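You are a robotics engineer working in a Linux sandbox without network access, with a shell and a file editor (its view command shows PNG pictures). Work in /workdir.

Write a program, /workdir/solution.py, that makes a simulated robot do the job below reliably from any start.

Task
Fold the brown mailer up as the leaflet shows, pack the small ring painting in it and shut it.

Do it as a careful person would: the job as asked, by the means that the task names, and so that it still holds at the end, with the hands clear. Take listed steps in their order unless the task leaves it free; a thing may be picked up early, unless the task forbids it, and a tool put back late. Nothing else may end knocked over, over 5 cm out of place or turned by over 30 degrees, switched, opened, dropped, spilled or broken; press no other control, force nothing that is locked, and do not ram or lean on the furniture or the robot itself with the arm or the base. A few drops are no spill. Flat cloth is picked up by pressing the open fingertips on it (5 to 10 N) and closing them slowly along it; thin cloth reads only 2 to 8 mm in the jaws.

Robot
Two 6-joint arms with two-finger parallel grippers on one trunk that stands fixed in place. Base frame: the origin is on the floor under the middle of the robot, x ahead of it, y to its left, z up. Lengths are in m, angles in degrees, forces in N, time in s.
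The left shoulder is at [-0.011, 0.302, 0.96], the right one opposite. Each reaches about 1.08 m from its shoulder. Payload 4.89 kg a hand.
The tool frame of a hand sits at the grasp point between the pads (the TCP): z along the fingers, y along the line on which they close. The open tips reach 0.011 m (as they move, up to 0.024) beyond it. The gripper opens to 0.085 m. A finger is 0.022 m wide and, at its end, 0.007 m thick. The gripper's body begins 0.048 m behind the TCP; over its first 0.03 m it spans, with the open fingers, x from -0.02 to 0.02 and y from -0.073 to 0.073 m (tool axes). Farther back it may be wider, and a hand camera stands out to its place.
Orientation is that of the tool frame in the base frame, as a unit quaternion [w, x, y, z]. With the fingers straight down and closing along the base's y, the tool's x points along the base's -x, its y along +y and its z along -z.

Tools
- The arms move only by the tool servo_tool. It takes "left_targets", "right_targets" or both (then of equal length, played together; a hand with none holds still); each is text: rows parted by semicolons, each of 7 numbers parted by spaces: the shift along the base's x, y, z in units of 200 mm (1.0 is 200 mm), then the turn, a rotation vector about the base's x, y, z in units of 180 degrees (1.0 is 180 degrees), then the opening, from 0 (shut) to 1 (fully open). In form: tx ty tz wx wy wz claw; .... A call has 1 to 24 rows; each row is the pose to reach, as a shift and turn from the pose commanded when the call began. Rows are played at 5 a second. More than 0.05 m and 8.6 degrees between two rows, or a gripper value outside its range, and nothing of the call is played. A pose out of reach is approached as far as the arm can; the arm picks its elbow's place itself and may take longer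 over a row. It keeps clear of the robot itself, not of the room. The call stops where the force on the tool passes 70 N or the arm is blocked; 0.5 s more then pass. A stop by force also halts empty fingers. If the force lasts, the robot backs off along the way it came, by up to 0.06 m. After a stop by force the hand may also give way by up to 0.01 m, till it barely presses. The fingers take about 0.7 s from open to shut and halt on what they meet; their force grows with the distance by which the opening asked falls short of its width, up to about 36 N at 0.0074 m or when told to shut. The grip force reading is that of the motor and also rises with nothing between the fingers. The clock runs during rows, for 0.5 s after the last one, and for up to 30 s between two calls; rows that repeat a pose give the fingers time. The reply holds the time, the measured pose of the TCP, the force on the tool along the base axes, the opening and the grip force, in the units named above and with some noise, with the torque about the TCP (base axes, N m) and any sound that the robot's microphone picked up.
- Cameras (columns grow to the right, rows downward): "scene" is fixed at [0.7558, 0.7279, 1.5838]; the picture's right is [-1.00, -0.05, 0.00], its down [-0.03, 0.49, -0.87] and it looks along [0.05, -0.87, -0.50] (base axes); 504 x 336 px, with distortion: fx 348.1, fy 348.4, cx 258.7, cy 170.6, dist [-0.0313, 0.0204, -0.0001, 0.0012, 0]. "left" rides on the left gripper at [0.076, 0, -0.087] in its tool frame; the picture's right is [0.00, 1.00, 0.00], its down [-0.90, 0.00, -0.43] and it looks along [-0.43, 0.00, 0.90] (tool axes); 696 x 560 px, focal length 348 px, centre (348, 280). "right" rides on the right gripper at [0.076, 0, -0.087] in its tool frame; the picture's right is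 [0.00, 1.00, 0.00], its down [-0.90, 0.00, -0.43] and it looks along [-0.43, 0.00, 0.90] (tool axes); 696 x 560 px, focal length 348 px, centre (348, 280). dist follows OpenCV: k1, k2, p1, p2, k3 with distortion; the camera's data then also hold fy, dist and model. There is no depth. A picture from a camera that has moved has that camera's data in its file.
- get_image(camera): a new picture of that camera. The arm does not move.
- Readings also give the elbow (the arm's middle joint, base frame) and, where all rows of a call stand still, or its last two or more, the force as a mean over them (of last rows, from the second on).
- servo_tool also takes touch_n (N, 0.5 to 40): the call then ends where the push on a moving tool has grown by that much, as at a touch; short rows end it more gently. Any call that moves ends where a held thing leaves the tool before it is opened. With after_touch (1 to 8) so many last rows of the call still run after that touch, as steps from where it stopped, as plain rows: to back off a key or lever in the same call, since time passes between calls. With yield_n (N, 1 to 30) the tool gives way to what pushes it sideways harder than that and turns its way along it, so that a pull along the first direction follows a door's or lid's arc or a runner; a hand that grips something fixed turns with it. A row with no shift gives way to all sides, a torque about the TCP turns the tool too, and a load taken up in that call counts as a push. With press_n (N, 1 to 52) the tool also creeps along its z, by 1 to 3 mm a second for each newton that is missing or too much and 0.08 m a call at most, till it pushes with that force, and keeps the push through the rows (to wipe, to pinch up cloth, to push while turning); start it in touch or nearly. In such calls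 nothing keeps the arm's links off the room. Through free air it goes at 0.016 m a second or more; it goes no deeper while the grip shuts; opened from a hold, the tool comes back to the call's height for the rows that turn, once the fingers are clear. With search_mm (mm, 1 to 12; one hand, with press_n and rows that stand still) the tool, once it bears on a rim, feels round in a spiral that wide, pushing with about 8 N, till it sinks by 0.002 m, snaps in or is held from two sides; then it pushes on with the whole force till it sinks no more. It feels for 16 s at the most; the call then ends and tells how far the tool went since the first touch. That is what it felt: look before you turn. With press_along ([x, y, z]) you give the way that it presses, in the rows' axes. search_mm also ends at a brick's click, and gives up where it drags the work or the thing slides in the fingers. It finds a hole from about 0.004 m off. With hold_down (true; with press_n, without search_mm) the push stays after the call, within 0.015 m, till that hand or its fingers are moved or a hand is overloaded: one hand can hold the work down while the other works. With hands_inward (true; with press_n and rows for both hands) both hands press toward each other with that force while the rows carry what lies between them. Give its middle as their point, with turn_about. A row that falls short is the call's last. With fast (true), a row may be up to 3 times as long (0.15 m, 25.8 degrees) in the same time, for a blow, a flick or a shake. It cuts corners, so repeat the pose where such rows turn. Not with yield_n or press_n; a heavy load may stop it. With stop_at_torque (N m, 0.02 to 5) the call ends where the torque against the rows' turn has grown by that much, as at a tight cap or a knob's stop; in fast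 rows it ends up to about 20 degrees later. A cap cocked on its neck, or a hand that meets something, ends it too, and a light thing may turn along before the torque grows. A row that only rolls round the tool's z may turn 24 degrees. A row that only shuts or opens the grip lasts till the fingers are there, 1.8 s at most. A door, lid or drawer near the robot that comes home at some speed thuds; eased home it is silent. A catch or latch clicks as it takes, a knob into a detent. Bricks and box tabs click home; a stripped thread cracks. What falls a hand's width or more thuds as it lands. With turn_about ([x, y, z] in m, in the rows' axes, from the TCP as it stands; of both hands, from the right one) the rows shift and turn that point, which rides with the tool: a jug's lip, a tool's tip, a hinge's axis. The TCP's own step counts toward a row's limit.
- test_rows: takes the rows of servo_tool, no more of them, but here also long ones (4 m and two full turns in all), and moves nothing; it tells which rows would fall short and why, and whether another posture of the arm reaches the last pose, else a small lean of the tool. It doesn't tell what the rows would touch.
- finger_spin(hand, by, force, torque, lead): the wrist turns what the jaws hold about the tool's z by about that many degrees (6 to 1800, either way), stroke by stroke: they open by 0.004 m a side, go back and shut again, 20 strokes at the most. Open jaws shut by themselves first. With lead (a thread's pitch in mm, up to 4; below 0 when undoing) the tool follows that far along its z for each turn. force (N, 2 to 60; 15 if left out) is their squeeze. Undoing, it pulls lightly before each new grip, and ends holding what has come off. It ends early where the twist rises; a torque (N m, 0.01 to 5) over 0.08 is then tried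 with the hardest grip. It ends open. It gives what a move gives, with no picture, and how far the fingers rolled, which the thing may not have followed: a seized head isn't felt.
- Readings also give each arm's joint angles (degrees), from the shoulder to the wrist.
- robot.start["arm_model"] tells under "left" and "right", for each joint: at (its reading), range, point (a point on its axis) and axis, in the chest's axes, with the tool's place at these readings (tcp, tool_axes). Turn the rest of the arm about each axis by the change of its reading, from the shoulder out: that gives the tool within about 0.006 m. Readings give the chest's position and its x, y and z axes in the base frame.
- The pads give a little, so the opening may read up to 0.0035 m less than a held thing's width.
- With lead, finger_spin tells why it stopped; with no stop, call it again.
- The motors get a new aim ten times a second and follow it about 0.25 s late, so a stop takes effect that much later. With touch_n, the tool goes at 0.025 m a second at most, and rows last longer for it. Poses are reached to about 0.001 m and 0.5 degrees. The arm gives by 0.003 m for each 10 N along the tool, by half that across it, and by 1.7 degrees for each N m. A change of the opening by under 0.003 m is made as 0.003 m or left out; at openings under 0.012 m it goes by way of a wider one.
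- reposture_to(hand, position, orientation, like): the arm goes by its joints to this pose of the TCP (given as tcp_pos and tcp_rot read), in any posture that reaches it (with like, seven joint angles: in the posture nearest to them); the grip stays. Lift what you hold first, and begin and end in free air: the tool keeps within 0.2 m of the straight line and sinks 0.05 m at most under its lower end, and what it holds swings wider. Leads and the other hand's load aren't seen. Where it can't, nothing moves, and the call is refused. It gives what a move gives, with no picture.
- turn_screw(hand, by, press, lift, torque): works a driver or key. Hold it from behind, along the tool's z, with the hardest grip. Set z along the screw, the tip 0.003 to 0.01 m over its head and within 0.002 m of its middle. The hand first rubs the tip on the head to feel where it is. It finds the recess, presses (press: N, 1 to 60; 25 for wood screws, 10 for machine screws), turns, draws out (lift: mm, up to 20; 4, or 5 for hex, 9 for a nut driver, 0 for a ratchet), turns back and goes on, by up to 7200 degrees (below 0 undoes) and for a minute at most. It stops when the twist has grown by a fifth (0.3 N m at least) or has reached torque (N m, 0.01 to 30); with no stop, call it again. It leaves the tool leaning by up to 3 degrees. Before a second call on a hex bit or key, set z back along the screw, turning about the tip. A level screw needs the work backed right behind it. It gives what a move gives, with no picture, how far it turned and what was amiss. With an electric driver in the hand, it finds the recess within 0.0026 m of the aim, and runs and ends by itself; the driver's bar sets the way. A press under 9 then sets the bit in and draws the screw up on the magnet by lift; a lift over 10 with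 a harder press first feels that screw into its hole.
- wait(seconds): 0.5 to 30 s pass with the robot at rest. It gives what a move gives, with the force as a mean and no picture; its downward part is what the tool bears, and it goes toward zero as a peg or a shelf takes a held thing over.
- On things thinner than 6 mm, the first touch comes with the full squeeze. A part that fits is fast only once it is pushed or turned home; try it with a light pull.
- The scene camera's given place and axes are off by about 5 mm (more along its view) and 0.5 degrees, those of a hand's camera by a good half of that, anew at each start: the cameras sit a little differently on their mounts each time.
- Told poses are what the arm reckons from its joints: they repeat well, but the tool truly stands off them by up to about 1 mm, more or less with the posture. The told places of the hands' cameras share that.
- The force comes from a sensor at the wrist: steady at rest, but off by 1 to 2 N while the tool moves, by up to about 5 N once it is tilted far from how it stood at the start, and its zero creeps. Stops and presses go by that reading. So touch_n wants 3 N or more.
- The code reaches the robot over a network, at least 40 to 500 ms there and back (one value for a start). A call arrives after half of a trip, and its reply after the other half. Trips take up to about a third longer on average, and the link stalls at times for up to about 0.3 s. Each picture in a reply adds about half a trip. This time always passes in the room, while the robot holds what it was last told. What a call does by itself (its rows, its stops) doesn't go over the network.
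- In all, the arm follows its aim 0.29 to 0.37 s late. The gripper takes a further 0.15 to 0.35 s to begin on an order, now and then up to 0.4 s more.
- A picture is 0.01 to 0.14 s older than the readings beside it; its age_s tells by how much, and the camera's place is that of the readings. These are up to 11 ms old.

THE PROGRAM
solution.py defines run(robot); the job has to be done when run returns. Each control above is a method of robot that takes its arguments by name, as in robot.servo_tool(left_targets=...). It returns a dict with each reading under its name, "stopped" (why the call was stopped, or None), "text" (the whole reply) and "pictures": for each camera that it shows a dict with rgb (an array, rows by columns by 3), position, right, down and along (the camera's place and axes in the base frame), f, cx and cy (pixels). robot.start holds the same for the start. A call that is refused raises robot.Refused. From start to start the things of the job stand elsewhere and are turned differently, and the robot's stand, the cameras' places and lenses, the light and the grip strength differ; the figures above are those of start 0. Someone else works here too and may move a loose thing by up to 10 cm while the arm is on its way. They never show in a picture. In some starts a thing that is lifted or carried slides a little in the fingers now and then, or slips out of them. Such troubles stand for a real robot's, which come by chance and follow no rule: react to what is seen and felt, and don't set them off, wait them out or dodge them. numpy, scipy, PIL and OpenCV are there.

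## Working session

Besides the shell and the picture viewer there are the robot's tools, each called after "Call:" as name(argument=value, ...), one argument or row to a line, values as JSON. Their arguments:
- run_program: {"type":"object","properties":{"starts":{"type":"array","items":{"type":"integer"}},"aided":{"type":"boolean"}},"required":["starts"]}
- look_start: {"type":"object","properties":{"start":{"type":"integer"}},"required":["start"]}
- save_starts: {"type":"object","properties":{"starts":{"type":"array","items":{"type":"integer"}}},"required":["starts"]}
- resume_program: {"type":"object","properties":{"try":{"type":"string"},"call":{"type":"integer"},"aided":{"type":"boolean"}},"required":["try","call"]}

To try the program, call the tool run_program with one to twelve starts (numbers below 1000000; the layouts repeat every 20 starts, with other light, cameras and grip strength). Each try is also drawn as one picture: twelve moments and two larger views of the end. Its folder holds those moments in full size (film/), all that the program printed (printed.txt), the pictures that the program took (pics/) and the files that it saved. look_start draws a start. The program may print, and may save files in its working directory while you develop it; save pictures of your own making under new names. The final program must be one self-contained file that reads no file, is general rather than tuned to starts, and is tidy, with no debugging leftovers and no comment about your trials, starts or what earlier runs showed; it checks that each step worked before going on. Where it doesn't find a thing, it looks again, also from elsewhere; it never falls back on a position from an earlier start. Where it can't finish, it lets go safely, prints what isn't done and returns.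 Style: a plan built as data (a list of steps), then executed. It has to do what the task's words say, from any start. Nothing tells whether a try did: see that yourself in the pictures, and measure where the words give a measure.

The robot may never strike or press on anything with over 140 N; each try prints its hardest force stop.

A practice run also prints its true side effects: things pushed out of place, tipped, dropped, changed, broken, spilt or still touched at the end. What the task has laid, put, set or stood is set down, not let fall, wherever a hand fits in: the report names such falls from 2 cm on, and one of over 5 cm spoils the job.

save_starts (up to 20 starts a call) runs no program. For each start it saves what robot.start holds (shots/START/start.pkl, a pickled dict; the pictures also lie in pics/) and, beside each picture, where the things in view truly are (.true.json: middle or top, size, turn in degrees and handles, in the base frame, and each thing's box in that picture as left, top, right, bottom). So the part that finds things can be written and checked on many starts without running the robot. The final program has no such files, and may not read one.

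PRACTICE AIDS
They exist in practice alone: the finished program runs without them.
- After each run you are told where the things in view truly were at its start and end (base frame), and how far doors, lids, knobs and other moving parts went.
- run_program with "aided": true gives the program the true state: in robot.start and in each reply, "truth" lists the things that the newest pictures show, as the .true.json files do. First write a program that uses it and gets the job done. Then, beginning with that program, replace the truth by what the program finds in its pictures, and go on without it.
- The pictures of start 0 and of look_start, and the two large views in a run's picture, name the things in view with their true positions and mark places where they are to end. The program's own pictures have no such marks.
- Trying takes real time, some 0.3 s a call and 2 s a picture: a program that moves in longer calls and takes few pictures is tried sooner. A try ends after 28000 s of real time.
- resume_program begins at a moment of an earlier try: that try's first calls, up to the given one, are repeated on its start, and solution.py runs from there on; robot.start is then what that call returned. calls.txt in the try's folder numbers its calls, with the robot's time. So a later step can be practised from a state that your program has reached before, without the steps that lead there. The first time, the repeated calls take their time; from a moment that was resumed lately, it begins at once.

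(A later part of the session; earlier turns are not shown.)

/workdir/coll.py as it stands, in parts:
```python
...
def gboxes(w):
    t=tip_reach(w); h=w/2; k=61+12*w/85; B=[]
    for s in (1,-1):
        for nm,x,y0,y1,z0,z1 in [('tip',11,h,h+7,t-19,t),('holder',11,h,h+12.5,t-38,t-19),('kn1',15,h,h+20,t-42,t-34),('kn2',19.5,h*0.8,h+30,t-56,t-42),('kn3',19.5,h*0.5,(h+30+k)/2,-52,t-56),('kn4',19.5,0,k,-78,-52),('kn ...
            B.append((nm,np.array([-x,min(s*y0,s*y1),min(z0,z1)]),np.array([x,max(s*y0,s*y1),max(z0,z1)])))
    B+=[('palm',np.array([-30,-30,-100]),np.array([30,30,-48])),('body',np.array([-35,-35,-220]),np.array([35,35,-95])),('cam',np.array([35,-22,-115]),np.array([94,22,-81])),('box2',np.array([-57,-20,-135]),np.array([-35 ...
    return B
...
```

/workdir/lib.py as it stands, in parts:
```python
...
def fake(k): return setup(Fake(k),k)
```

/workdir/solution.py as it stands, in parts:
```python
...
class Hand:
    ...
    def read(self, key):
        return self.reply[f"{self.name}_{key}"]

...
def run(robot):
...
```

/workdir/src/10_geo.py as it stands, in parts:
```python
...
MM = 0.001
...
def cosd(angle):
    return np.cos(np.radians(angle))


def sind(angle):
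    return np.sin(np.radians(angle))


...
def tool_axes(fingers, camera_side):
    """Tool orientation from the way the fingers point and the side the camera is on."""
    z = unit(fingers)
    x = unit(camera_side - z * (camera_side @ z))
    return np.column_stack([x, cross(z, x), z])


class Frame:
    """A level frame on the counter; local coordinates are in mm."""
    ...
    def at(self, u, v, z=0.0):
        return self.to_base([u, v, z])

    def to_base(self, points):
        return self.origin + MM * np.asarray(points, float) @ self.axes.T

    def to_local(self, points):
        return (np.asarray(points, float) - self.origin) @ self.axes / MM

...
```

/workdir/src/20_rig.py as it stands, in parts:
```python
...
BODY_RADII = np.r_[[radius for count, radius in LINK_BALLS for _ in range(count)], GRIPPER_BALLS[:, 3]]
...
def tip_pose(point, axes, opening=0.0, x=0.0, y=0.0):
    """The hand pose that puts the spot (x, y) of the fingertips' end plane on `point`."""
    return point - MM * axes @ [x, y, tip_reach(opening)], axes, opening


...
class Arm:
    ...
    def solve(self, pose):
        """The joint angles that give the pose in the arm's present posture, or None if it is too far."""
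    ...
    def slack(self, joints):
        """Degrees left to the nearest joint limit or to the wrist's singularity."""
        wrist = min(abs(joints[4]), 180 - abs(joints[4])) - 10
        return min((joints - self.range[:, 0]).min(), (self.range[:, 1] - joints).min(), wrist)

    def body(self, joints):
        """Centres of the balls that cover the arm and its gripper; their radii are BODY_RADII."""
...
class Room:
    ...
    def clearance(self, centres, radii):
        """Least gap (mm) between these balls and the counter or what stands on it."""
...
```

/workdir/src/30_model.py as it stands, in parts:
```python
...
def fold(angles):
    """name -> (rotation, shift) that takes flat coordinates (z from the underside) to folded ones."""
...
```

```bash
cd /workdir && cut -c1-250 runs/020_start2/printed.txt; cut -c1-250 runs/021_start2/printed.txt; for r in 032 033 034 035 036 037 038; do echo "== $r"; python3 - <<EOF
s=open('runs/${r}_start2/solution.py').read(); i=s.rfind('def run('); print(s[i:])
EOF
cut -c1-260 runs/${r}_start2/printed.txt | tail -12; done
```

```text
box [ 0.3 98.2  0. ] rel -89.6  ([0.691, -0.223, 0.913], 135.0, 0)
top 133    t47 l tip [116.4 -45.6  20.6] w3.3 F [ 1.8  0.2 -0.3] front 132 ([0.683, -0.215, 0.913], 134.0, 1)  
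rest       t58 l tip [116.3 -62.8  25.8] w30.0 F [ 1.7  1.5 -0.7] front 77 ([0.683, -0.215, 0.913], 134.0, 0)  
top 133    t62 l tip [116.2 -46.5  20.5] w3.3 F [ 1.3  0.4 -0.1] front 132 ([0.684, -0.214, 0.914], 135.0, 1)  
rest       t98 l tip [116.2 -63.3  26.3] w30.0 F [ 1.1  1.5 -0.8] front 78 ([0.684, -0.214, 0.913], 134.0, 0)  
top 133    t102 l tip [115.9 -45.5  20.2] w3.3 F [1.2 1.1 0.1] front 132 ([0.684, -0.214, 0.913], 135.0, 1)  
rest       t108 l tip [116.3 -62.9  26.1] w30.0 F [ 0.9  1.6 -0.6] front 78 ([0.684, -0.214, 0.913], 135.0, 0)  
top 142    t113 l tip [116.6 -43.4  19.3] w3.7 F [2.8 0.7 3.1] back 2, front 138, L front ear -3, R front ear -3, R outer -3 ([0.685, -0.214, 0.918], 136.0, 4)  
rest       t128 l tip [116.8 -62.7  25.8] w30.0 F [ 1.2  1.5 -0.7] front 82, R outer -2 ([0.685, -0.214, 0.913], 136.0, 0)  
top 150    t133 l tip [116.7 -41.2  16.8] w5.6 F [4.7 0.6 4.2] back 3, front 141, L front ear -7, R front ear -8, R outer -2 ([0.69, -0.214, 0.925], 139.0, 9)  
rest       t149 l tip [116.3 -62.8  26.4] w30.0 F [ 1.1  1.2 -0.9] front 85, R outer -2 ([0.689, -0.214, 0.913], 137.0, 0)  
box [-4. 91.  0.] rel -87.6 front 88, R front ear -2, R outer -2 ([0.689, -0.214, 0.913], 137.0, 0)
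top 157    t154 l tip [117.2 -39.9  15.3] w8.1 F [ 6.3 -0.9  6.2] back 4, front 141, L front ear -7, R front ear -8, R outer -2 ([0.691, -0.214, 0.931], 140.0, 12)  
rest       t170 l tip [116.1 -63.3  26.5] w30.0 F [ 1.1  1.6 -0.8] front 85, L front ear -10, R front ear -8 ([0.698, -0.214, 0.913], 141.0, 0)  
box [-11.5  96.4   0. ] rel -83.3 front 88, L front ear -10, R front ear -7 ([0.698, -0.213, 0.913], 141.0, 0)
box [ 0.3 98.2  0. ] rel -89.6  ([0.691, -0.223, 0.913], 135.0, 0)
top        t47 l tip [117.1 -42.   18.8] w4.8 F [ 4.4 -0.1  3.4] back 2, front 139, L front ear -3, R front ear -4, R outer -4 ([0.689, -0.219, 0.919], 136.0, 5)  
back       t55 l tip [116.  -63.6  25.4] w3.0 F [ 1.5  1.6 -0.9] front 86, R outer -2 ([0.691, -0.218, 0.914], 136.0, 1)  
open       t57 l tip [116.3 -63.6  25.9] w24.8 F [ 1.7  1.3 -0.9] front 81, R outer -2 ([0.691, -0.218, 0.913], 136.0, 0)  
out        t59 l tip [167.9 -65.7  54.7] w24.8 F [ 1.1  0.9 -0.9] front 81, R outer -2 ([0.691, -0.218, 0.913], 136.0, 0)  
box [-2.6 94.7  0. ] rel -88.5 front 81, R outer -2 ([0.691, -0.218, 0.913], 136.0, 0)
at ear     t64 l tip [117.4  85.2   1.9] w40.0 F [ 1.1  0.8 -0.1] front 81, R outer -2 ([0.691, -0.218, 0.913], 136.0, 0)  
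pinched    t66 l tip [115.7  84.3   2.1] w3.0 F [1.4 0.8 0.7] front 81, R outer -2 ([0.691, -0.218, 0.913], 136.0, 0)  
top        t71 l tip [116.9  41.2  18.5] w4.4 F [3.5 2.3 4.1] back 139, front 81, L back ear -4, L outer -2, R back ear -5, R outer -3 ([0.691, -0.221, 0.92], 133.0, 5)  
back       t79 l tip [115.9  62.6  25.8] w3.0 F [ 1.1  0.9 -1.4] back 85, front 81, R outer -2 ([0.691, -0.22, 0.914], 135.0, 1)  
open       t81 l tip [116.   62.6  26. ] w24.8 F [ 1.2  1.  -0.9] back 80, front 81, R outer -2 ([0.691, -0.219, 0.912], 135.0, 0)  
out        t82 l tip [167.7  64.8  54.4] w24.8 F [ 1.   1.1 -0.9] back 80, front 81, R outer -2 ([0.691, -0.219, 0.912], 135.0, 0)  
box [-2.2 96.2  0. ] rel -89.3 back 80, front 81, R outer -2 ([0.691, -0.219, 0.912], 135.0, 0)
hold       t92 r tip [-60.5 -12.3   4.3] w0.0 F [ 1.4  3.  16.4] back 80, front 81, R outer -2 ([0.691, -0.219, 0.912], 135.0, 0)  
ear top    t100 l tip [63.1 28.9 13.3] w0.0 F [ 1.6  0.5 -0.4] back 76, front 81, R back ear 142, R outer -2 ([0.691, -0.219, 0.912], 135.0, 0)  
ear out    t105 l tip [187.7  28.5  12.7] w0.0 F [ 1.2  1.2 -1. ] back 76, front 81, R back ear 81, R outer -2 ([0.692, -0.219, 0.912], 135.0, 0)  
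ear top    t110 l tip [ 63.1 -29.1  13. ] w0.0 F [ 1.6  2.2 -0.4] back 76, front 77, R back ear 81, R front ear 142, R outer -2 ([0.692, -0.219, 0.912], 135.0, 0)  
ear out    t115 l tip [187.8 -29.1  12.9] w0.0 F [ 0.7  1.3 -1.2] back 76, front 77, R back ear 81, R front ear 80, R outer -2 ([0.692, -0.219, 0.912], 135.0, 0)  
box [-2.3 96.4  0. ] rel -89.3 back 76, front 77, R back ear 81, R front ear 80, R outer -2 ([0.692, -0.219, 0.912], 135.0, 0)
wall in    t119 l tip [ 72.  -74.2  34.2] w0.0 F [ 2.1 -0.2  0.2] back 76, front 90, R back ear 81, R front ear 80, R outer -2 ([0.692, -0.219, 0.912], 135.0, 0)  
wall out   t122 l tip [149.5 -95.   34. ] w0.0 F [ 1.4  1.8 -0.7] back 76, front 82, R back ear 81, R front ear 80, R outer -2 ([0.692, -0.219, 0.912], 135.0, 0)  
wall in    t126 l tip [72.  72.5 34.3] w0.0 F [ 2.1  3.5 -0.5] back 92, front 82, R back ear 81, R front ear 80, R outer -2 ([0.692, -0.219, 0.912], 135.0, 0)  
wall out   t128 l tip [149.8  94.5  34.1] w0.0 F [ 1.1  1.6 -0.8] back 80, front 82, R back ear 81, R outer -2 ([0.692, -0.219, 0.912], 135.0, 0)  
under      t131 l tip [135.6  -8.6 -25.5] w0.0 F [ 2.1  2.  -0.3] back 80, front 81, R back ear 81, R front ear 80, R outer 3 ([0.692, -0.219, 0.912], 135.0, 0)  
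outer      t134 l tip [95.7 -8.9 42. ] w0.0 F [ 3.8  1.  -1.3] back 78, front 79, R back ear 89, R front ear 89, R outer 88 ([0.692, -0.219, 0.912], 135.0, 0)  
half       t136 l tip [80.  -9.1 55.5] w45.5 F [3.8 1.5 1.4] back 78, front 79, R back ear 109, R front ear 110, R inner 12, R outer 94, R top 45 ([0.692, -0.219, 0.912], 135.0, 0)  
3/4        t138 l tip [74.3 -9.1 50.6] w46.6 F [ 1.6 -0.2  5.5] back 78, front 79, R back ear 108, R front ear 109, R inner 20, R outer 94, R top 64 ([0.692, -0.219, 0.912], 135.0, 0)  
vertical   t140 l tip [72.9 -9.1 43.4] w48.5 F [-0.2  0.1  6.9] back 77, front 79, R back ear 98, R front ear 93, R inner 65, R outer 90, R top 45 ([0.692, -0.219, 0.912], 135.0, 0)  
box [-2.8 96.8  0. ] rel -89.4 back 77, front 79, R back ear 98, R front ear 93, R inner 66, R outer 90, R top 45 ([0.692, -0.219, 0.912], 135.0, 0)
Traceback (most recent call last):
  File "solution.py", line 515, in run
    roll_side(w,box,side)
    ~~~~~~~~~^^^^^^^^^^^^
  File "solution.py", line 492, in roll_side
    L.move(S(95,16,90,45),shift=0.008); say(L,'down',box); seebox(w,'left')
    ~~~~~~^^^^^^^^^^^^^^^^^^^^^^^^^^^^
  File "solution.py", line 253, in move
    raise Trouble(f"the {self.name} hand was stopped ({why})")
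<run_path>.Trouble: the left hand was stopped (stopped in row 3 (left hand): the held thing left the tool; the commanded pose is now the measured one)
== 032
def run(robot):
    w=setup(robot,2); E=w.E; L=w.L; R=w.R; side=1
    box=seebox(w,'left'); L.pose=opened(L.pose,9); S=lambda *a,**k: side_pose(box,side,*a,**k)
    for o in (6,3,0):
        L.play([opened(L.pose,o)]*3); say(L,'closing',box); print(L.read('grip_force'))
    seebox(w,'left')
    L.move(moved(L.pose,-UP*4*MM),settle=2); say(L,'down',box); seebox(w,'left')
    L.grip(30); say(L,'opened',box); L.rise(70); seebox(w,'left')

box [ 1.2 94.8  0. ] rel -87.5 back 90, front 92, L back ear 107, L front ear 98, lid -12, R back ear 90, R front ear 90, R inner 102, R outer 89, R top 72 ([0.688, -0.221, 0.912], 137.0, 0)
closing    t190 l tip [90.2 -8.4 17.7] w9.2 F [-0.8  0.9  4.8] back 90, front 92, L back ear 107, L front ear 98, lid -12, R back ear 90, R front ear 90, R inner 110, R outer 90, R top 70 ([0.688, -0.221, 0.912], 137.0, 0)  
7.5
closing    t192 l tip [90.2 -8.4 17.7] w9.2 F [0.  1.5 5.3] back 90, front 92, L back ear 107, L front ear 98, lid -12, R back ear 90, R front ear 90, R inner 110, R outer 90, R top 70 ([0.688, -0.221, 0.912], 137.0, 0)  
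17.0
closing    t193 l tip [90.2 -8.4 17.7] w9.2 F [0.  1.6 5.2] back 90, front 92, L back ear 107, L front ear 98, lid -12, R back ear 90, R front ear 90, R inner 110, R outer 90, R top 70 ([0.688, -0.221, 0.912], 137.0, 0)  
17.3
box [ 1.4 95.   0. ] rel -87.6 back 90, front 92, L back ear 107, L front ear 98, lid -12, R back ear 90, R front ear 90, R inner 110, R outer 90, R top 70 ([0.688, -0.221, 0.912], 137.0, 0)
down       t195 l tip [90.2 -8.5 17.7] w9.2 F [ 1.   1.6 12.2] back 90, front 92, L back ear 107, L front ear 98, R back ear 90, R front ear 90, R inner 110, R outer 90, R top 70 ([0.688, -0.221, 0.912], 137.0, 0)  
box [ 1.4 95.   0. ] rel -87.6 back 90, front 92, L back ear 107, L front ear 98, R back ear 90, R front ear 90, R inner 110, R outer 90, R top 70 ([0.688, -0.221, 0.912], 137.0, 0)
opened     t198 l tip [90.6 -8.4 18.8] w30.3 F [-0.9  0.2  0.5] back 90, front 92, L back ear 107, L front ear 98, R back ear 90, R front ear 90, R inner 109, R outer 90, R top 70 ([0.688, -0.221, 0.913], 137.0, 0)  
box [ 1.4 95.   0. ] rel -87.6 back 90, front 92, L back ear 107, L front ear 98, R back ear 90, R front ear 90, R inner 109, R outer 90, R top 70 ([0.688, -0.221, 0.913], 137.0, 0)
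== 033
def run(robot):
    w=setup(robot,2); E=w.E; L=w.L; R=w.R; side=1
    box=seebox(w,'left'); L.pose=opened(L.pose,0)
    P=lambda z: tip_pose(box.at(89,-8,z),tool_axes(-UP,-box.v),0)
    L.move(P(80),P(62),settle=2)
    for z in (58,57,56,55,54,53,52,51):
        L.move(P(z),settle=2); say(L,'press %d'%z,box)
        if 'click' in L.reply['text'] or 'sound' in L.reply['text']: print(L.reply['text'][:300])
    L.rise(30); seebox(w,'left')

box [ 1.4 95.   0. ] rel -87.6 back 90, front 92, L back ear 107, L front ear 98, lid -12, R back ear 90, R inner 109, R outer 90, R top 70 ([0.688, -0.221, 0.913], 137.0, 0)
press 58   t203 l tip [88.5 -7.7 58.6] w0.0 F [-0.5 -0.2  0.7] back 90, front 92, L back ear 107, L front ear 98, lid -12, R back ear 87, R inner 64, R outer 51, R top 54 ([0.688, -0.221, 0.912], 137.0, 0)  
press 57   t205 l tip [88.7 -8.5 57.1] w0.0 F [-0.3 -0.2  1. ] back 90, front 92, L back ear 107, L front ear 98, lid -12, R back ear 87, R inner 65, R outer 51, R top 56 ([0.688, -0.221, 0.912], 137.0, 0)  
press 56   t207 l tip [88.6 -8.  56.4] w0.0 F [-0.5 -0.4  2. ] back 90, front 92, L back ear 107, L front ear 98, lid -12, R back ear 87, R inner 65, R outer 51, R top 56 ([0.688, -0.221, 0.912], 137.0, 0)  
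press 55   t209 l tip [88.6 -7.9 56.2] w0.0 F [ 1.2 -1.5  4.1] back 90, front 92, L back ear 107, L front ear 98, lid -12, R back ear 87, R inner 65, R outer 51, R top 56 ([0.688, -0.221, 0.912], 137.0, 0)  
press 54   t210 l tip [88.6 -7.8 56.1] w0.0 F [-1.2 -0.5  6.1] back 90, front 92, L back ear 107, L front ear 98, lid -12, R back ear 87, R inner 65, R outer 51, R top 56 ([0.688, -0.221, 0.912], 137.0, 0)  
press 53   t212 l tip [88.7 -7.8 56. ] w0.0 F [-1.1 -0.5  7.9] back 90, front 92, L back ear 107, L front ear 98, lid -13, R back ear 87, R inner 65, R outer 51, R top 56 ([0.688, -0.221, 0.912], 137.0, 0)  
press 52   t213 l tip [88.5 -7.7 55.9] w0.0 F [ 1.6 -1.5  9.7] back 90, front 92, L back ear 107, L front ear 98, lid -13, R back ear 88, R inner 65, R outer 51, R top 56 ([0.688, -0.221, 0.912], 137.0, 0)  
press 51   t215 l tip [88.6 -7.7 55.9] w0.0 F [-0.6 -0.7 11.7] back 90, front 92, L back ear 107, L front ear 98, lid -13, R back ear 88, R inner 65, R outer 51, R top 56 ([0.688, -0.221, 0.912], 137.0, 0)  
box [ 1.5 94.8  0. ] rel -87.5 back 90, front 92, L back ear 107, L front ear 98, R back ear 87, R front ear 88, R inner 64, R outer 51, R top 56 ([0.688, -0.221, 0.912], 137.0, 0)
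== 034
def run(robot):
    w=setup(robot,2); E=w.E; L=w.L; R=w.R; side=1
    box=seebox(w,'left'); L.pose=opened(L.pose,6)
    for i in range(6):
        L.play([moved(L.pose,-UP*2*MM)]*2); say(L,'down',box); print(L.read('grip_force'))
    L.grip(30); say(L,'opened',box); L.rise(70); seebox(w,'left'); robot.wait(seconds=10); seebox(w,'left')

7.8
down       t194 l tip [90.4 -8.6 15.4] w9.2 F [ 1.3  1.2 12.1] back 90, front 92, L back ear 107, L front ear 98, lid -12, R back ear 90, R front ear 90, R inner 110, R outer 90, R top 71 ([0.688, -0.221, 0.912], 137.0, 0)  
7.9
down       t196 l tip [90.4 -8.7 13.2] w9.2 F [ 3.9  0.4 12.2] back 90, front 92, L back ear 107, L front ear 98, lid -12, R back ear 90, R front ear 90, R inner 109, R outer 90, R top 71 ([0.688, -0.221, 0.912], 137.0, 0)  
8.2
down       t198 l tip [90.3 -8.8 12. ] w9.2 F [ 3.4  0.6 12.5] back 90, front 92, L back ear 107, L front ear 98, lid -12, R back ear 90, R front ear 90, R inner 109, R outer 90, R top 71 ([0.688, -0.221, 0.912], 137.0, 0)  
8.2
down       t199 l tip [90.5 -9.   9.7] w9.2 F [ 2.2  1.3 12.4] back 90, front 92, L back ear 107, L front ear 98, lid -12, R back ear 90, R front ear 90, R inner 109, R outer 90, R top 71 ([0.688, -0.221, 0.912], 137.0, 0)  
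8.4
opened     t202 l tip [91.  -9.  10.4] w29.6 F [-0.7  0.1  0.4] back 90, front 92, L back ear 107, L front ear 98, lid -12, R back ear 90, R front ear 90, R inner 108, R outer 90, R top 70 ([0.688, -0.221, 0.912], 137.0, 0)  
box [ 1.4 95.   0. ] rel -87.6 back 90, front 92, L back ear 107, L front ear 98, lid -12, R back ear 90, R inner 108, R outer 90, R top 70 ([0.688, -0.221, 0.913], 137.0, 0)
box [ 1.4 95.   0. ] rel -87.6 back 90, front 92, L back ear 107, L front ear 98, lid -12, R back ear 90, R inner 108, R outer 90, R top 70 ([0.688, -0.221, 0.912], 137.0, 0)
== 035
def run(robot):
    ONLY.append("right"); w=setup(robot,2); E=w.E; L=w.L; R=w.R; side=1
    box=seebox(w,'left'); L.pose=opened(L.pose,0)
    P=lambda z: tip_pose(box.at(89,-8,z),tool_axes(-UP,-box.v),0)
    L.grip(0); say(L,'shut',box); L.move(P(80),P(66),settle=2); say(L,'above',box)
    for z in (62,60,59,58.5,58,57,56,54,52,50,48,46):
        L.move(P(z),settle=1); say(L,'press %.1f'%z,box)
        if 'click' in L.reply['text'] or 'sound' in L.reply['text']: print(L.reply['text'][:300])
    L.rise(30); seebox(w,'left')

press 60.0 t210 l tip [88.3 -7.5 60.7] w0.0 F [-0.6  0.4  0.9] R back ear 90, R inner 108, R outer 90, R top 70 ([0.688, -0.221, 0.912], 137.0, 0)  
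press 59.0 t212 l tip [88.4 -8.2 60. ] w0.0 F [-0.3  0.3  1. ] R back ear 90, R inner 108, R outer 90, R top 70 ([0.688, -0.221, 0.913], 137.0, 0)  
press 58.5 t213 l tip [88.8 -8.1 59.5] w0.0 F [-0.5  0.4  1.1] R back ear 90, R inner 108, R outer 90, R top 70 ([0.688, -0.221, 0.912], 137.0, 0)  
press 58.0 t214 l tip [88.6 -7.4 58.6] w0.0 F [-0.1  0.5  1.4] R back ear 90, R inner 108, R outer 90, R top 70 ([0.688, -0.221, 0.912], 137.0, 0)  
press 57.0 t216 l tip [88.7 -7.9 58.4] w0.0 F [-0.7  0.3  3.2] R back ear 90, R inner 108, R outer 90, R top 70 ([0.688, -0.221, 0.912], 137.0, 0)  
press 56.0 t217 l tip [88.6 -7.9 58.3] w0.0 F [ 0.8 -0.9  4.9] R back ear 90, R inner 108, R outer 90, R top 70 ([0.688, -0.221, 0.912], 137.0, 0)  
press 54.0 t218 l tip [88.5 -7.8 58. ] w0.0 F [-0.6  0.1  7.8] R back ear 90, R inner 108, R outer 90, R top 71 ([0.688, -0.221, 0.912], 137.0, 0)  
press 52.0 t219 l tip [88.6 -7.8 57.9] w0.0 F [ 0.1  0.1 11.2] R back ear 90, R inner 108, R outer 90, R top 71 ([0.688, -0.221, 0.912], 137.0, 0)  
press 50.0 t221 l tip [88.7 -8.  57.8] w0.0 F [-0.1  0.4 14.8] R back ear 90, R inner 108, R outer 90, R top 71 ([0.688, -0.221, 0.912], 137.0, 0)  
press 48.0 t222 l tip [88.7 -8.  57.7] w0.0 F [ 0.6  0.  17.2] R back ear 90, R inner 107, R outer 90, R top 72 ([0.688, -0.221, 0.912], 137.0, 0)  
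press 46.0 t223 l tip [88.7 -8.  57.7] w0.0 F [ 0.6  0.1 20.1] R back ear 90, R inner 107, R outer 90, R top 72 ([0.688, -0.221, 0.912], 137.0, 0)  
box [ 1.5 94.8  0. ] rel -87.5 R back ear 90, R inner 107, R outer 90, R top 72 ([0.688, -0.221, 0.912], 137.0, 0)
== 036
def run(robot):
    ONLY.append("right"); w=setup(robot,2); E=w.E; L=w.L; R=w.R; side=1
    box=seebox(w,'left'); L.pose=opened(L.pose,0)
    L.rise(20)
    P=lambda u,v,z,l: tip_pose(box.at(u,v,z),tool_axes(-UP-l*box.v,-box.v),0)
    L.move(P(55,20,80,0),P(55,30,20,0.0)); seebox(w,'left')
    L.move(P(55,-15,15,0.25)); seebox(w,'left')

box [ 1.5 94.8  0. ] rel -87.5 R back ear 90, R front ear 90, R inner 107, R outer 90, R top 72 ([0.688, -0.221, 0.912], 137.0, 0)
Traceback (most recent call last):
  File "solution.py", line 535, in run
    L.move(P(55,-15,15,0.25)); seebox(w,'left')
    ~~~~~~^^^^^^^^^^^^^^^^^^^
  File "solution.py", line 257, in move
    raise Trouble(f"the {self.name} hand was stopped ({why})")
<run_path>.Trouble: the left hand was stopped (left hand out of reach, approached as far as the arm can: row 1 (row 1: the arm would meet the other arm; short by 0.016 m and 6.0 degrees))
== 037
def run(robot):
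    ONLY.append("right"); w=setup(robot,2); E=w.E; L=w.L; R=w.R; side=1
    box=seebox(w,'left'); L.pose=opened(L.pose,0); R.pose=opened(R.pose,74)
    for i in range(9):
        R.move(opened(moved(R.pose,UP*1.2*MM),min(85,74+3.1*(i//2))),settle=1); say(R,'ease',box); print(box.axes.T@R.read('ft_force'),R.reply['left_ft_force'])
    for i in range(3):
        L.move(moved(L.pose,-UP*2*MM),settle=1); say(L,'press',box)
    R.rise(40); L.rise(40); seebox(w,'left')

ease       t224 r tip [-74.4  -0.1  48.9] w79.2 F [-0.6  0.2  5.7] back 86, front 92, R back ear 90, R front ear 90, R inner 108, R outer 90, R top 70 ([0.688, -0.221, 0.912], 137.0, 0)  
[-0.5607  0.1601  5.7   ] [-0.7, -0.2, 3.6]
ease       t226 r tip [-74.2  -0.5  50.4] w84.4 F [-0.3 -0.4  2.3] back 85, front 92, R back ear 90, R front ear 90, R inner 108, R outer 90, R top 70 ([0.687, -0.223, 0.912], 136.0, 0)  
[-0.2968 -0.4146  2.3   ] [-0.4, -0.5, 3.9]
ease       t227 r tip [-74.2  -0.7  51.1] w84.0 F [-0.7 -0.3  1.6] back 85, front 92, R back ear 90, R front ear 90, R inner 108, R outer 90, R top 70 ([0.687, -0.223, 0.912], 136.0, 0)  
[-0.7161 -0.2592  1.6   ] [0.2, -0.1, 4.2]
ease       t228 r tip [-74.2  -0.9  51.7] w84.0 F [-0.7 -0.3  1.3] back 85, front 92, R back ear 90, R front ear 90, R inner 108, R outer 90, R top 70 ([0.687, -0.223, 0.912], 136.0, 0)  
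[-0.7161 -0.2592  1.3   ] [-0.2, -0.4, 4.0]
press      t230 l tip [88.4 -8.2 58.1] w0.0 F [0.  0.3 7.1] back 85, front 92, R back ear 90, R front ear 90, R inner 108, R outer 90, R top 71 ([0.687, -0.223, 0.912], 135.0, 0)  
press      t231 l tip [88.4 -8.1 57.9] w0.0 F [ 1.3  0.4 10.3] back 85, front 92, R back ear 90, R front ear 90, R inner 108, R outer 90, R top 71 ([0.687, -0.223, 0.912], 135.0, 0)  
press      t232 l tip [88.2 -8.2 57.8] w0.0 F [ 1.4  0.4 13.8] back 85, front 92, R back ear 90, R front ear 90, R inner 107, R outer 90, R top 71 ([0.687, -0.223, 0.912], 135.0, 0)  
box [ 3.6 96.1  0. ] rel -89.3 back 85, front 92, R back ear 90, R front ear 90, R inner 107, R outer 90, R top 71 ([0.687, -0.223, 0.912], 135.0, 0)
== 038
def run(robot):
    ONLY.append("right"); w=setup(robot,2); E=w.E; L=w.L; R=w.R; side=1
    box=seebox(w,'left'); L.pose=opened(L.pose,25); R.pose=opened(R.pose,74)
    for i in range(3):
        R.move(opened(moved(R.pose,UP*0.5*MM),74+3.1*(i+1)),settle=1); say(R,'ease',box)
        T=things(R.reply); print(T['brown mailer front wall']['now'],T['brown mailer back wall']['now'])
        if T['brown mailer front wall']['now']<89.5: break
    for o in (19,13,6):
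        L.play([opened(L.pose,o)]*2); say(L,'closing',box)
    seebox(w,'left')
    L.move(moved(L.pose,-UP*2*MM),settle=1); say(L,'down',box)
    L.grip(30); say(L,'opened',box); L.rise(70); seebox(w,'left')

box [ 0.5 96.1  0. ] rel -88.3 back 90, front 92, R back ear 90, R front ear 90, R inner 60, R outer 90, R top 99 ([0.689, -0.221, 0.912], 136.0, 0)
ease       t186 r tip [-73.6  -0.8  47.3] w80.7 F [-1.1 -0.3 13.1] back 87, front 91, R back ear 90, R front ear 90, R inner 61, R outer 89, R top 98 ([0.689, -0.221, 0.912], 136.0, 0)  
91.0 87.2
ease       t189 r tip [-73.9  -0.7  48. ] w83.3 F [-1.8 -1.3 11.4] back 87, front 86, R back ear 90, R front ear 89, R inner 61, R outer 89, R top 98 ([0.689, -0.223, 0.912], 135.0, 0)  
86.4 87.4
closing    t191 l tip [83.1 -7.3 16.8] w23.3 F [-0.1  0.1  3. ] back 87, front 86, R back ear 89, R front ear 89, R inner 65, R outer 89, R top 95 ([0.689, -0.223, 0.912], 135.0, 0)  
closing    t192 l tip [83.4 -7.1 16.5] w21.8 F [1.2 0.1 2.6] back 87, front 85, R back ear 90, R front ear 89, R inner 70, R outer 89, R top 91 ([0.689, -0.223, 0.912], 135.0, 0)  
closing    t194 l tip [83.4 -7.1 16.5] w21.8 F [2.1 0.1 2.6] back 87, front 85, R back ear 90, R front ear 89, R inner 71, R outer 89, R top 91 ([0.689, -0.223, 0.912], 135.0, 0)  
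box [ 2.3 97.1  0. ] rel -89.2 back 87, front 85, R back ear 90, R front ear 89, R inner 72, R outer 89, R top 90 ([0.689, -0.223, 0.912], 135.0, 0)
down       t196 l tip [83.4 -7.1 16.5] w21.8 F [ 4.4 -0.9  5.8] back 87, front 85, R back ear 90, R front ear 90, R inner 73, R outer 89, R top 90 ([0.689, -0.223, 0.912], 135.0, 0)  
opened     t198 l tip [83.7 -6.7 17.7] w30.0 F [-0.2  0.   1.3] back 87, front 84, R back ear 89, R front ear 89, R inner 71, R outer 88, R top 86 ([0.689, -0.223, 0.912], 135.0, 0)  
box [ 2.8 96.4  0. ] rel -88.6 back 88, front 82, R back ear 85, R front ear 85, R inner 42, R outer 51, R top 57 ([0.688, -0.223, 0.913], 136.0, 0)
```

```bash
cd /workdir && grep -h "front\|back" runs/00[3-7]_start9/printed.txt runs/002*/printed.txt | cut -c1-200 | head -30; cat > exp/t9.py <<'EOF'
from coll import *
w=fake(2); E=w.E; R=w.R; L=w.L
box=Frame(E.at(0,91),E.yaw-90)
def ear2(box,side,end,angle,spot,skew):
    n='front' if end<0 else 'back'; R,t=fold({n:angle})[n]
    f=-np.array([side*cosd(skew),end*sind(skew),0]); c=-np.array([-side*sind(skew),end*cosd(skew),0])
    return tip_pose(box.to_base(R@[side*spot[0],end*spot[1],1.5]+t),tool_axes(box.axes@R@f,box.axes@R@c),0)[:2]+(3,)
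def corners(p):
    P=[]
    for nm,lo,hi in gboxes(p[2]):
        g=np.stack(np.meshgrid(*[np.linspace(a,b,5) for a,b in zip(lo,hi)]),-1).reshape(-1,3); P.append(p[0]+MM*g@p[1].T)
    return np.vstack(P)
for spot,skew in (((116,85),30),((120,97),30),((118,95),45),((120,92),55),((118,90),60),((126,92),50),((116,90),70)):
    print(spot,skew)
    for th in (0,139,148,155,160):
        p=ear2(box,1,-1,th,spot,skew); q=box.to_local(corners(p)); j=L.arm.solve(p)
        over=(q[:,0]>93)&(q[:,0]<205)&(np.abs(q[:,1])<60); bend=np.degrees(np.arctan2(3-q[over,2],q[over,0]-93)).max() if over.any() else -99
        on=q[:,0]<93; low=q[on,2].min() if on.any() else 99; ed=q[q[:,2]<0,0].min() if (q[:,2]<0).any() else 999
        j2=L.arm.solve(ear2(box,1,1,th,spot,skew))
        print('   ',th,'bend %.0f low %.0f nearest-below %.0f'%(bend,low,ed),[None if x is None else (round(L.arm.slack(x)),round(L.room.clearance(L.arm.body(x)[4:],BODY_RADII[4:])),x[3:].round().tolist()) for x in (j,j2)])
EOF
./py exp/t9.py
```

```text
{'front wall': 1.0} ([0.746, -0.001, 0.912], -56.0, 0)
{'front wall': 1.3} ([0.747, 0.0, 0.912], -55.0, 0)
{'front wall': 1.3} ([0.747, 0.0, 0.912], -55.0, 0)
{'front wall': 1.3} ([0.747, 0.0, 0.912], -55.0, 0)
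{'front wall': 1.3} ([0.747, 0.0, 0.912], -55.0, 0)
{'front wall': 1.3} ([0.747, 0.0, 0.912], -55.0, 0)
{'front wall': 1.3} ([0.747, 0.0, 0.912], -55.0, 0)
(-124, 2) tip [  30.6 -125.2    1.2] F [ 0.29 -5.73  0.  ] {'front wall': 0.9} ([0.746, -0.002, 0.913], -56.0, 0) 
(-123.8, 4) tip [  30.7 -124.9    3.6] F [-0.01 -5.59 -0.48] {'front wall': 3.2} ([0.746, -0.002, 0.913], -56.0, 0) 
(-123.4, 7) tip [  30.8 -122.8    7.8] F [ 1.14 -3.6  -0.67] {'front wall': 0.8} ([0.746, -0.001, 0.912], -56.0, 0) 
(-123, 10) tip [  29.9 -122.1   10.3] F [ 0.39 -0.14  0.11] {'front wall': 0.8} ([0.746, -0.001, 0.912], -56.0, 0) 
(-122.2, 14) tip [  30.  -122.    14.1] F [0.37 0.   0.07] {'front wall': 0.8} ([0.746, -0.001, 0.912], -56.0, 0) 
(-121, 18) tip [  30.7 -120.5   18.3] F [ 0.09 -0.1   0.29] {'front wall': 0.8} ([0.746, -0.001, 0.912], -56.0, 0) 
(-130, 18) tip [  30.5 -129.6   18.6] F [0.02 0.23 0.18] {'front wall': 0.8} ([0.746, -0.001, 0.912], -56.0, 0) 
(-130, 1) tip [  30.7 -129.6    1.3] F [0.16 0.23 0.71] {'front wall': 0.8} ([0.746, -0.001, 0.912], -56.0, 0) 
(np.float64(-115.36825748732971), np.float64(24.749999999999996)) tip [  30.7 -118.2   23.1] F [  1.23 -13.4   -0.39] {'front wall': 25.4, 'right outer wall': 0.6} ([0.747, 0.0, 0.913], -56.0, 0) 
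(-140, 26) tip [  30.3 -139.8   25.2] F [ 0.19 -0.01  0.06] {'front wall': 6.5, 'right outer wall': 0.6} ([0.747, 0.0, 0.912], -56.0, 0) 
(-140, 0.5) tip [  30.2 -139.9   -0.1] F [0.15 0.32 0.16] {'front wall': 6.5, 'right outer wall': 0.6} ([0.747, 0.0, 0.912], -56.0, 0) 
(-120, 0.5) tip [  30.5 -122.5   -0.2] F [ 0.21 -8.06  3.04] {'front wall': 5.9, 'right outer wall': 0.6} ([0.747, 0.0, 0.912], -56.0, 0) 
(-112, 0.5) tip [  30.9 -117.5   -0.1] F [  1.11 -22.21   5.63] {'front wall': 5.8} ([0.751, 0.003, 0.912], -56.0, 0) 
(-105, 3) tip [  30.5 -111.3    1.2] F [  1.77 -23.92   2.55] {'front wall': 6.7} ([0.755, 0.006, 0.912], -55.0, 0) 
(-140, 3) tip [  29.9 -139.6    2. ] F [ 0.15 -0.27  0.25] {'front wall': 7.1} ([0.755, 0.006, 0.912], -55.0, 0) 
(-100, 15) tip [ 30.  -99.8  13.7] F [-0.03  0.39  0.31] {'front wall': 7.1} ([0.755, 0.006, 0.912], -55.0, 0) 
(-92, 25) tip [ 29.9 -91.7  24.3] F [ 0.1  -0.09  0.49] {'front wall': 7.1} ([0.755, 0.006, 0.912], -55.0, 0) 
(-140, 25) tip [  29.4 -139.4   24. ] F [0.4  0.06 0.2 ] {'front wall': 7.1} ([0.755, 0.006, 0.912], -55.0, 0) 
(-85, 30) tip [ 30.  -84.8  28.9] F [0.25 0.18 0.34] {'front wall': 7.1} ([0.755, 0.006, 0.912], -55.0, 0) 
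(-140, 30) tip [  29.9 -139.3   28.8] F [ 0.25 -0.06  0.38] {'front wall': 7.1} ([0.755, 0.006, 0.912], -55.0, 0) 
(-78, 35) tip [ 29.8 -76.9  34.1] F [0.09 0.75 0.11] {'front wall': 7.1} ([0.755, 0.006, 0.912], -55.0, 0) 
(-72, 40) tip [ 29.6 -71.5  38.9] F [ 0.19  0.11 -0.09] {'front wall': 7.1} ([0.755, 0.006, 0.912], -55.0, 0) 
(-140, 40) tip [  29.5 -138.8   38.6] F [ 0.28 -0.33  0.52] {'front wall': 7.1} ([0.755, 0.006, 0.912], -55.0, 0) 
(116, 85) 30
    0 bend -99 low 99 nearest-below 110 [(15, 76, [240.0, 25.0, 90.0]), (33, 76, [240.0, 129.0, -90.0])]
    139 bend 11 low 99 nearest-below 162 [(53, 76, [220.0, 104.0, -48.0]), (39, 77, [215.0, 49.0, 36.0])]
    148 bend 17 low 99 nearest-below 152 [(48, 76, [225.0, 109.0, -56.0]), (35, 76, [220.0, 45.0, 45.0])]
    155 bend 21 low 99 nearest-below 121 [(44, 76, [229.0, 111.0, -63.0]), (31, 76, [224.0, 41.0, 54.0])]
    160 bend 24 low 99 nearest-below 119 [(41, 76, [232.0, 113.0, -68.0]), (30, 76, [228.0, 40.0, 60.0])]
(120, 97) 30
    0 bend -99 low 99 nearest-below 114 [(14, 80, [240.0, 24.0, 90.0]), (33, 80, [240.0, 130.0, -90.0])]
    139 bend 6 low 99 nearest-below 178 [(54, 82, [219.0, 105.0, -48.0]), (38, 82, [214.0, 48.0, 35.0])]
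    148 bend 13 low 99 nearest-below 166 [(49, 80, [224.0, 110.0, -56.0]), (34, 80, [219.0, 44.0, 45.0])]
    155 bend 18 low 99 nearest-below 156 [(44, 80, [229.0, 113.0, -63.0]), (30, 80, [224.0, 40.0, 53.0])]
    160 bend 21 low 99 nearest-below 147 [(41, 80, [232.0, 114.0, -68.0]), (28, 80, [227.0, 38.0, 60.0])]
(118, 95) 45
    0 bend -99 low 99 nearest-below 110 [(-3, 65, [231.0, 7.0, 90.0]), (21, 64, [232.0, 149.0, -90.0])]
    139 bend -0 low 99 nearest-below 999 [(50, 69, [199.0, 120.0, -41.0]), (30, 69, [185.0, 40.0, 19.0])]
    148 bend 9 low 99 nearest-below 164 [(44, 65, [206.0, 126.0, -49.0]), (23, 65, [190.0, 33.0, 27.0])]
    155 bend 16 low 99 nearest-below 144 [(40, 64, [212.0, 130.0, -56.0]), (17, 65, [196.0, 27.0, 35.0])]
    160 bend 21 low 99 nearest-below 134 [(37, 64, [217.0, 133.0, -62.0]), (14, 65, [201.0, 24.0, 42.0])]
(120, 92) 55
    0 bend -99 low 99 nearest-below 111 [(-7, 55, [30.0, 3.0, -90.0]), (10, 55, [225.0, 160.0, -90.0])]
    139 bend -4 low 99 nearest-below 999 [(42, 62, [183.0, 128.0, -34.0]), (27, 62, [162.0, 37.0, 6.0])]
    148 bend 7 low 99 nearest-below 160 [(35, 57, [190.0, 135.0, -41.0]), (19, 57, [164.0, 29.0, 10.0])]
    155 bend 15 low 99 nearest-below 136 [(30, 55, [198.0, 140.0, -49.0]), (13, 55, [167.0, 23.0, 14.0])]
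    160 bend 23 low 99 nearest-below 128 [(27, 55, [203.0, 143.0, -55.0]), (9, 55, [171.0, 19.0, 18.0])]
(118, 90) 60
    0 bend -99 low 99 nearest-below 108 [(-3, 47, [27.0, 7.0, -90.0]), (4, 47, [221.0, 166.0, -90.0])]
    139 bend -6 low 99 nearest-below 999 [(39, 55, [174.0, 131.0, -30.0]), (27, 55, [150.0, 37.0, -0.0])]
    148 bend 6 low 99 nearest-below 156 [(31, 49, [181.0, 139.0, -36.0]), (19, 49, [150.0, 29.0, 1.0])]
    155 bend 16 low 99 nearest-below 129 [(26, 47, [189.0, 144.0, -43.0]), (12, 47, [150.0, 22.0, 2.0])]
    160 bend 27 low 99 nearest-below 122 [(22, 47, [195.0, 148.0, -50.0]), (8, 47, [151.0, 18.0, 3.0])]
(126, 92) 50
    0 bend -99 low 99 nearest-below 117 [(-8, 67, [229.0, 2.0, 90.0]), (15, 67, [229.0, 155.0, -90.0])]
    139 bend -1 low 99 nearest-below 999 [(46, 72, [192.0, 124.0, -38.0]), (28, 72, [174.0, 38.0, 13.0])]
    148 bend 8 low 99 nearest-below 168 [(39, 68, [199.0, 131.0, -46.0]), (20, 68, [178.0, 30.0, 19.0])]
    155 bend 14 low 99 nearest-below 147 [(35, 67, [206.0, 135.0, -53.0]), (15, 67, [183.0, 25.0, 25.0])]
    160 bend 20 low 99 nearest-below 138 [(32, 67, [211.0, 138.0, -59.0]), (11, 67, [188.0, 21.0, 31.0])]
(116, 90) 70
    0 bend -99 low 99 nearest-below 103 [(6, 25, [19.0, 16.0, -90.0]), (-6, 25, [212.0, 176.0, -90.0])]
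    139 bend -11 low 99 nearest-below 999 [(34, 44, [154.0, 136.0, -20.0]), (28, 44, [125.0, 38.0, -12.0])]
    148 bend 3 low 99 nearest-below 160 [(25, 35, [160.0, 145.0, -24.0]), (20, 35, [121.0, 30.0, -16.0])]
    155 bend 19 low 99 nearest-below 117 [(19, 32, [166.0, 151.0, -29.0]), (14, 32, [115.0, 24.0, -20.0])]
    160 bend 36 low 99 nearest-below 112 [(14, 32, [172.0, 156.0, -34.0]), (10, 32, [110.0, 20.0, -25.0])]
```

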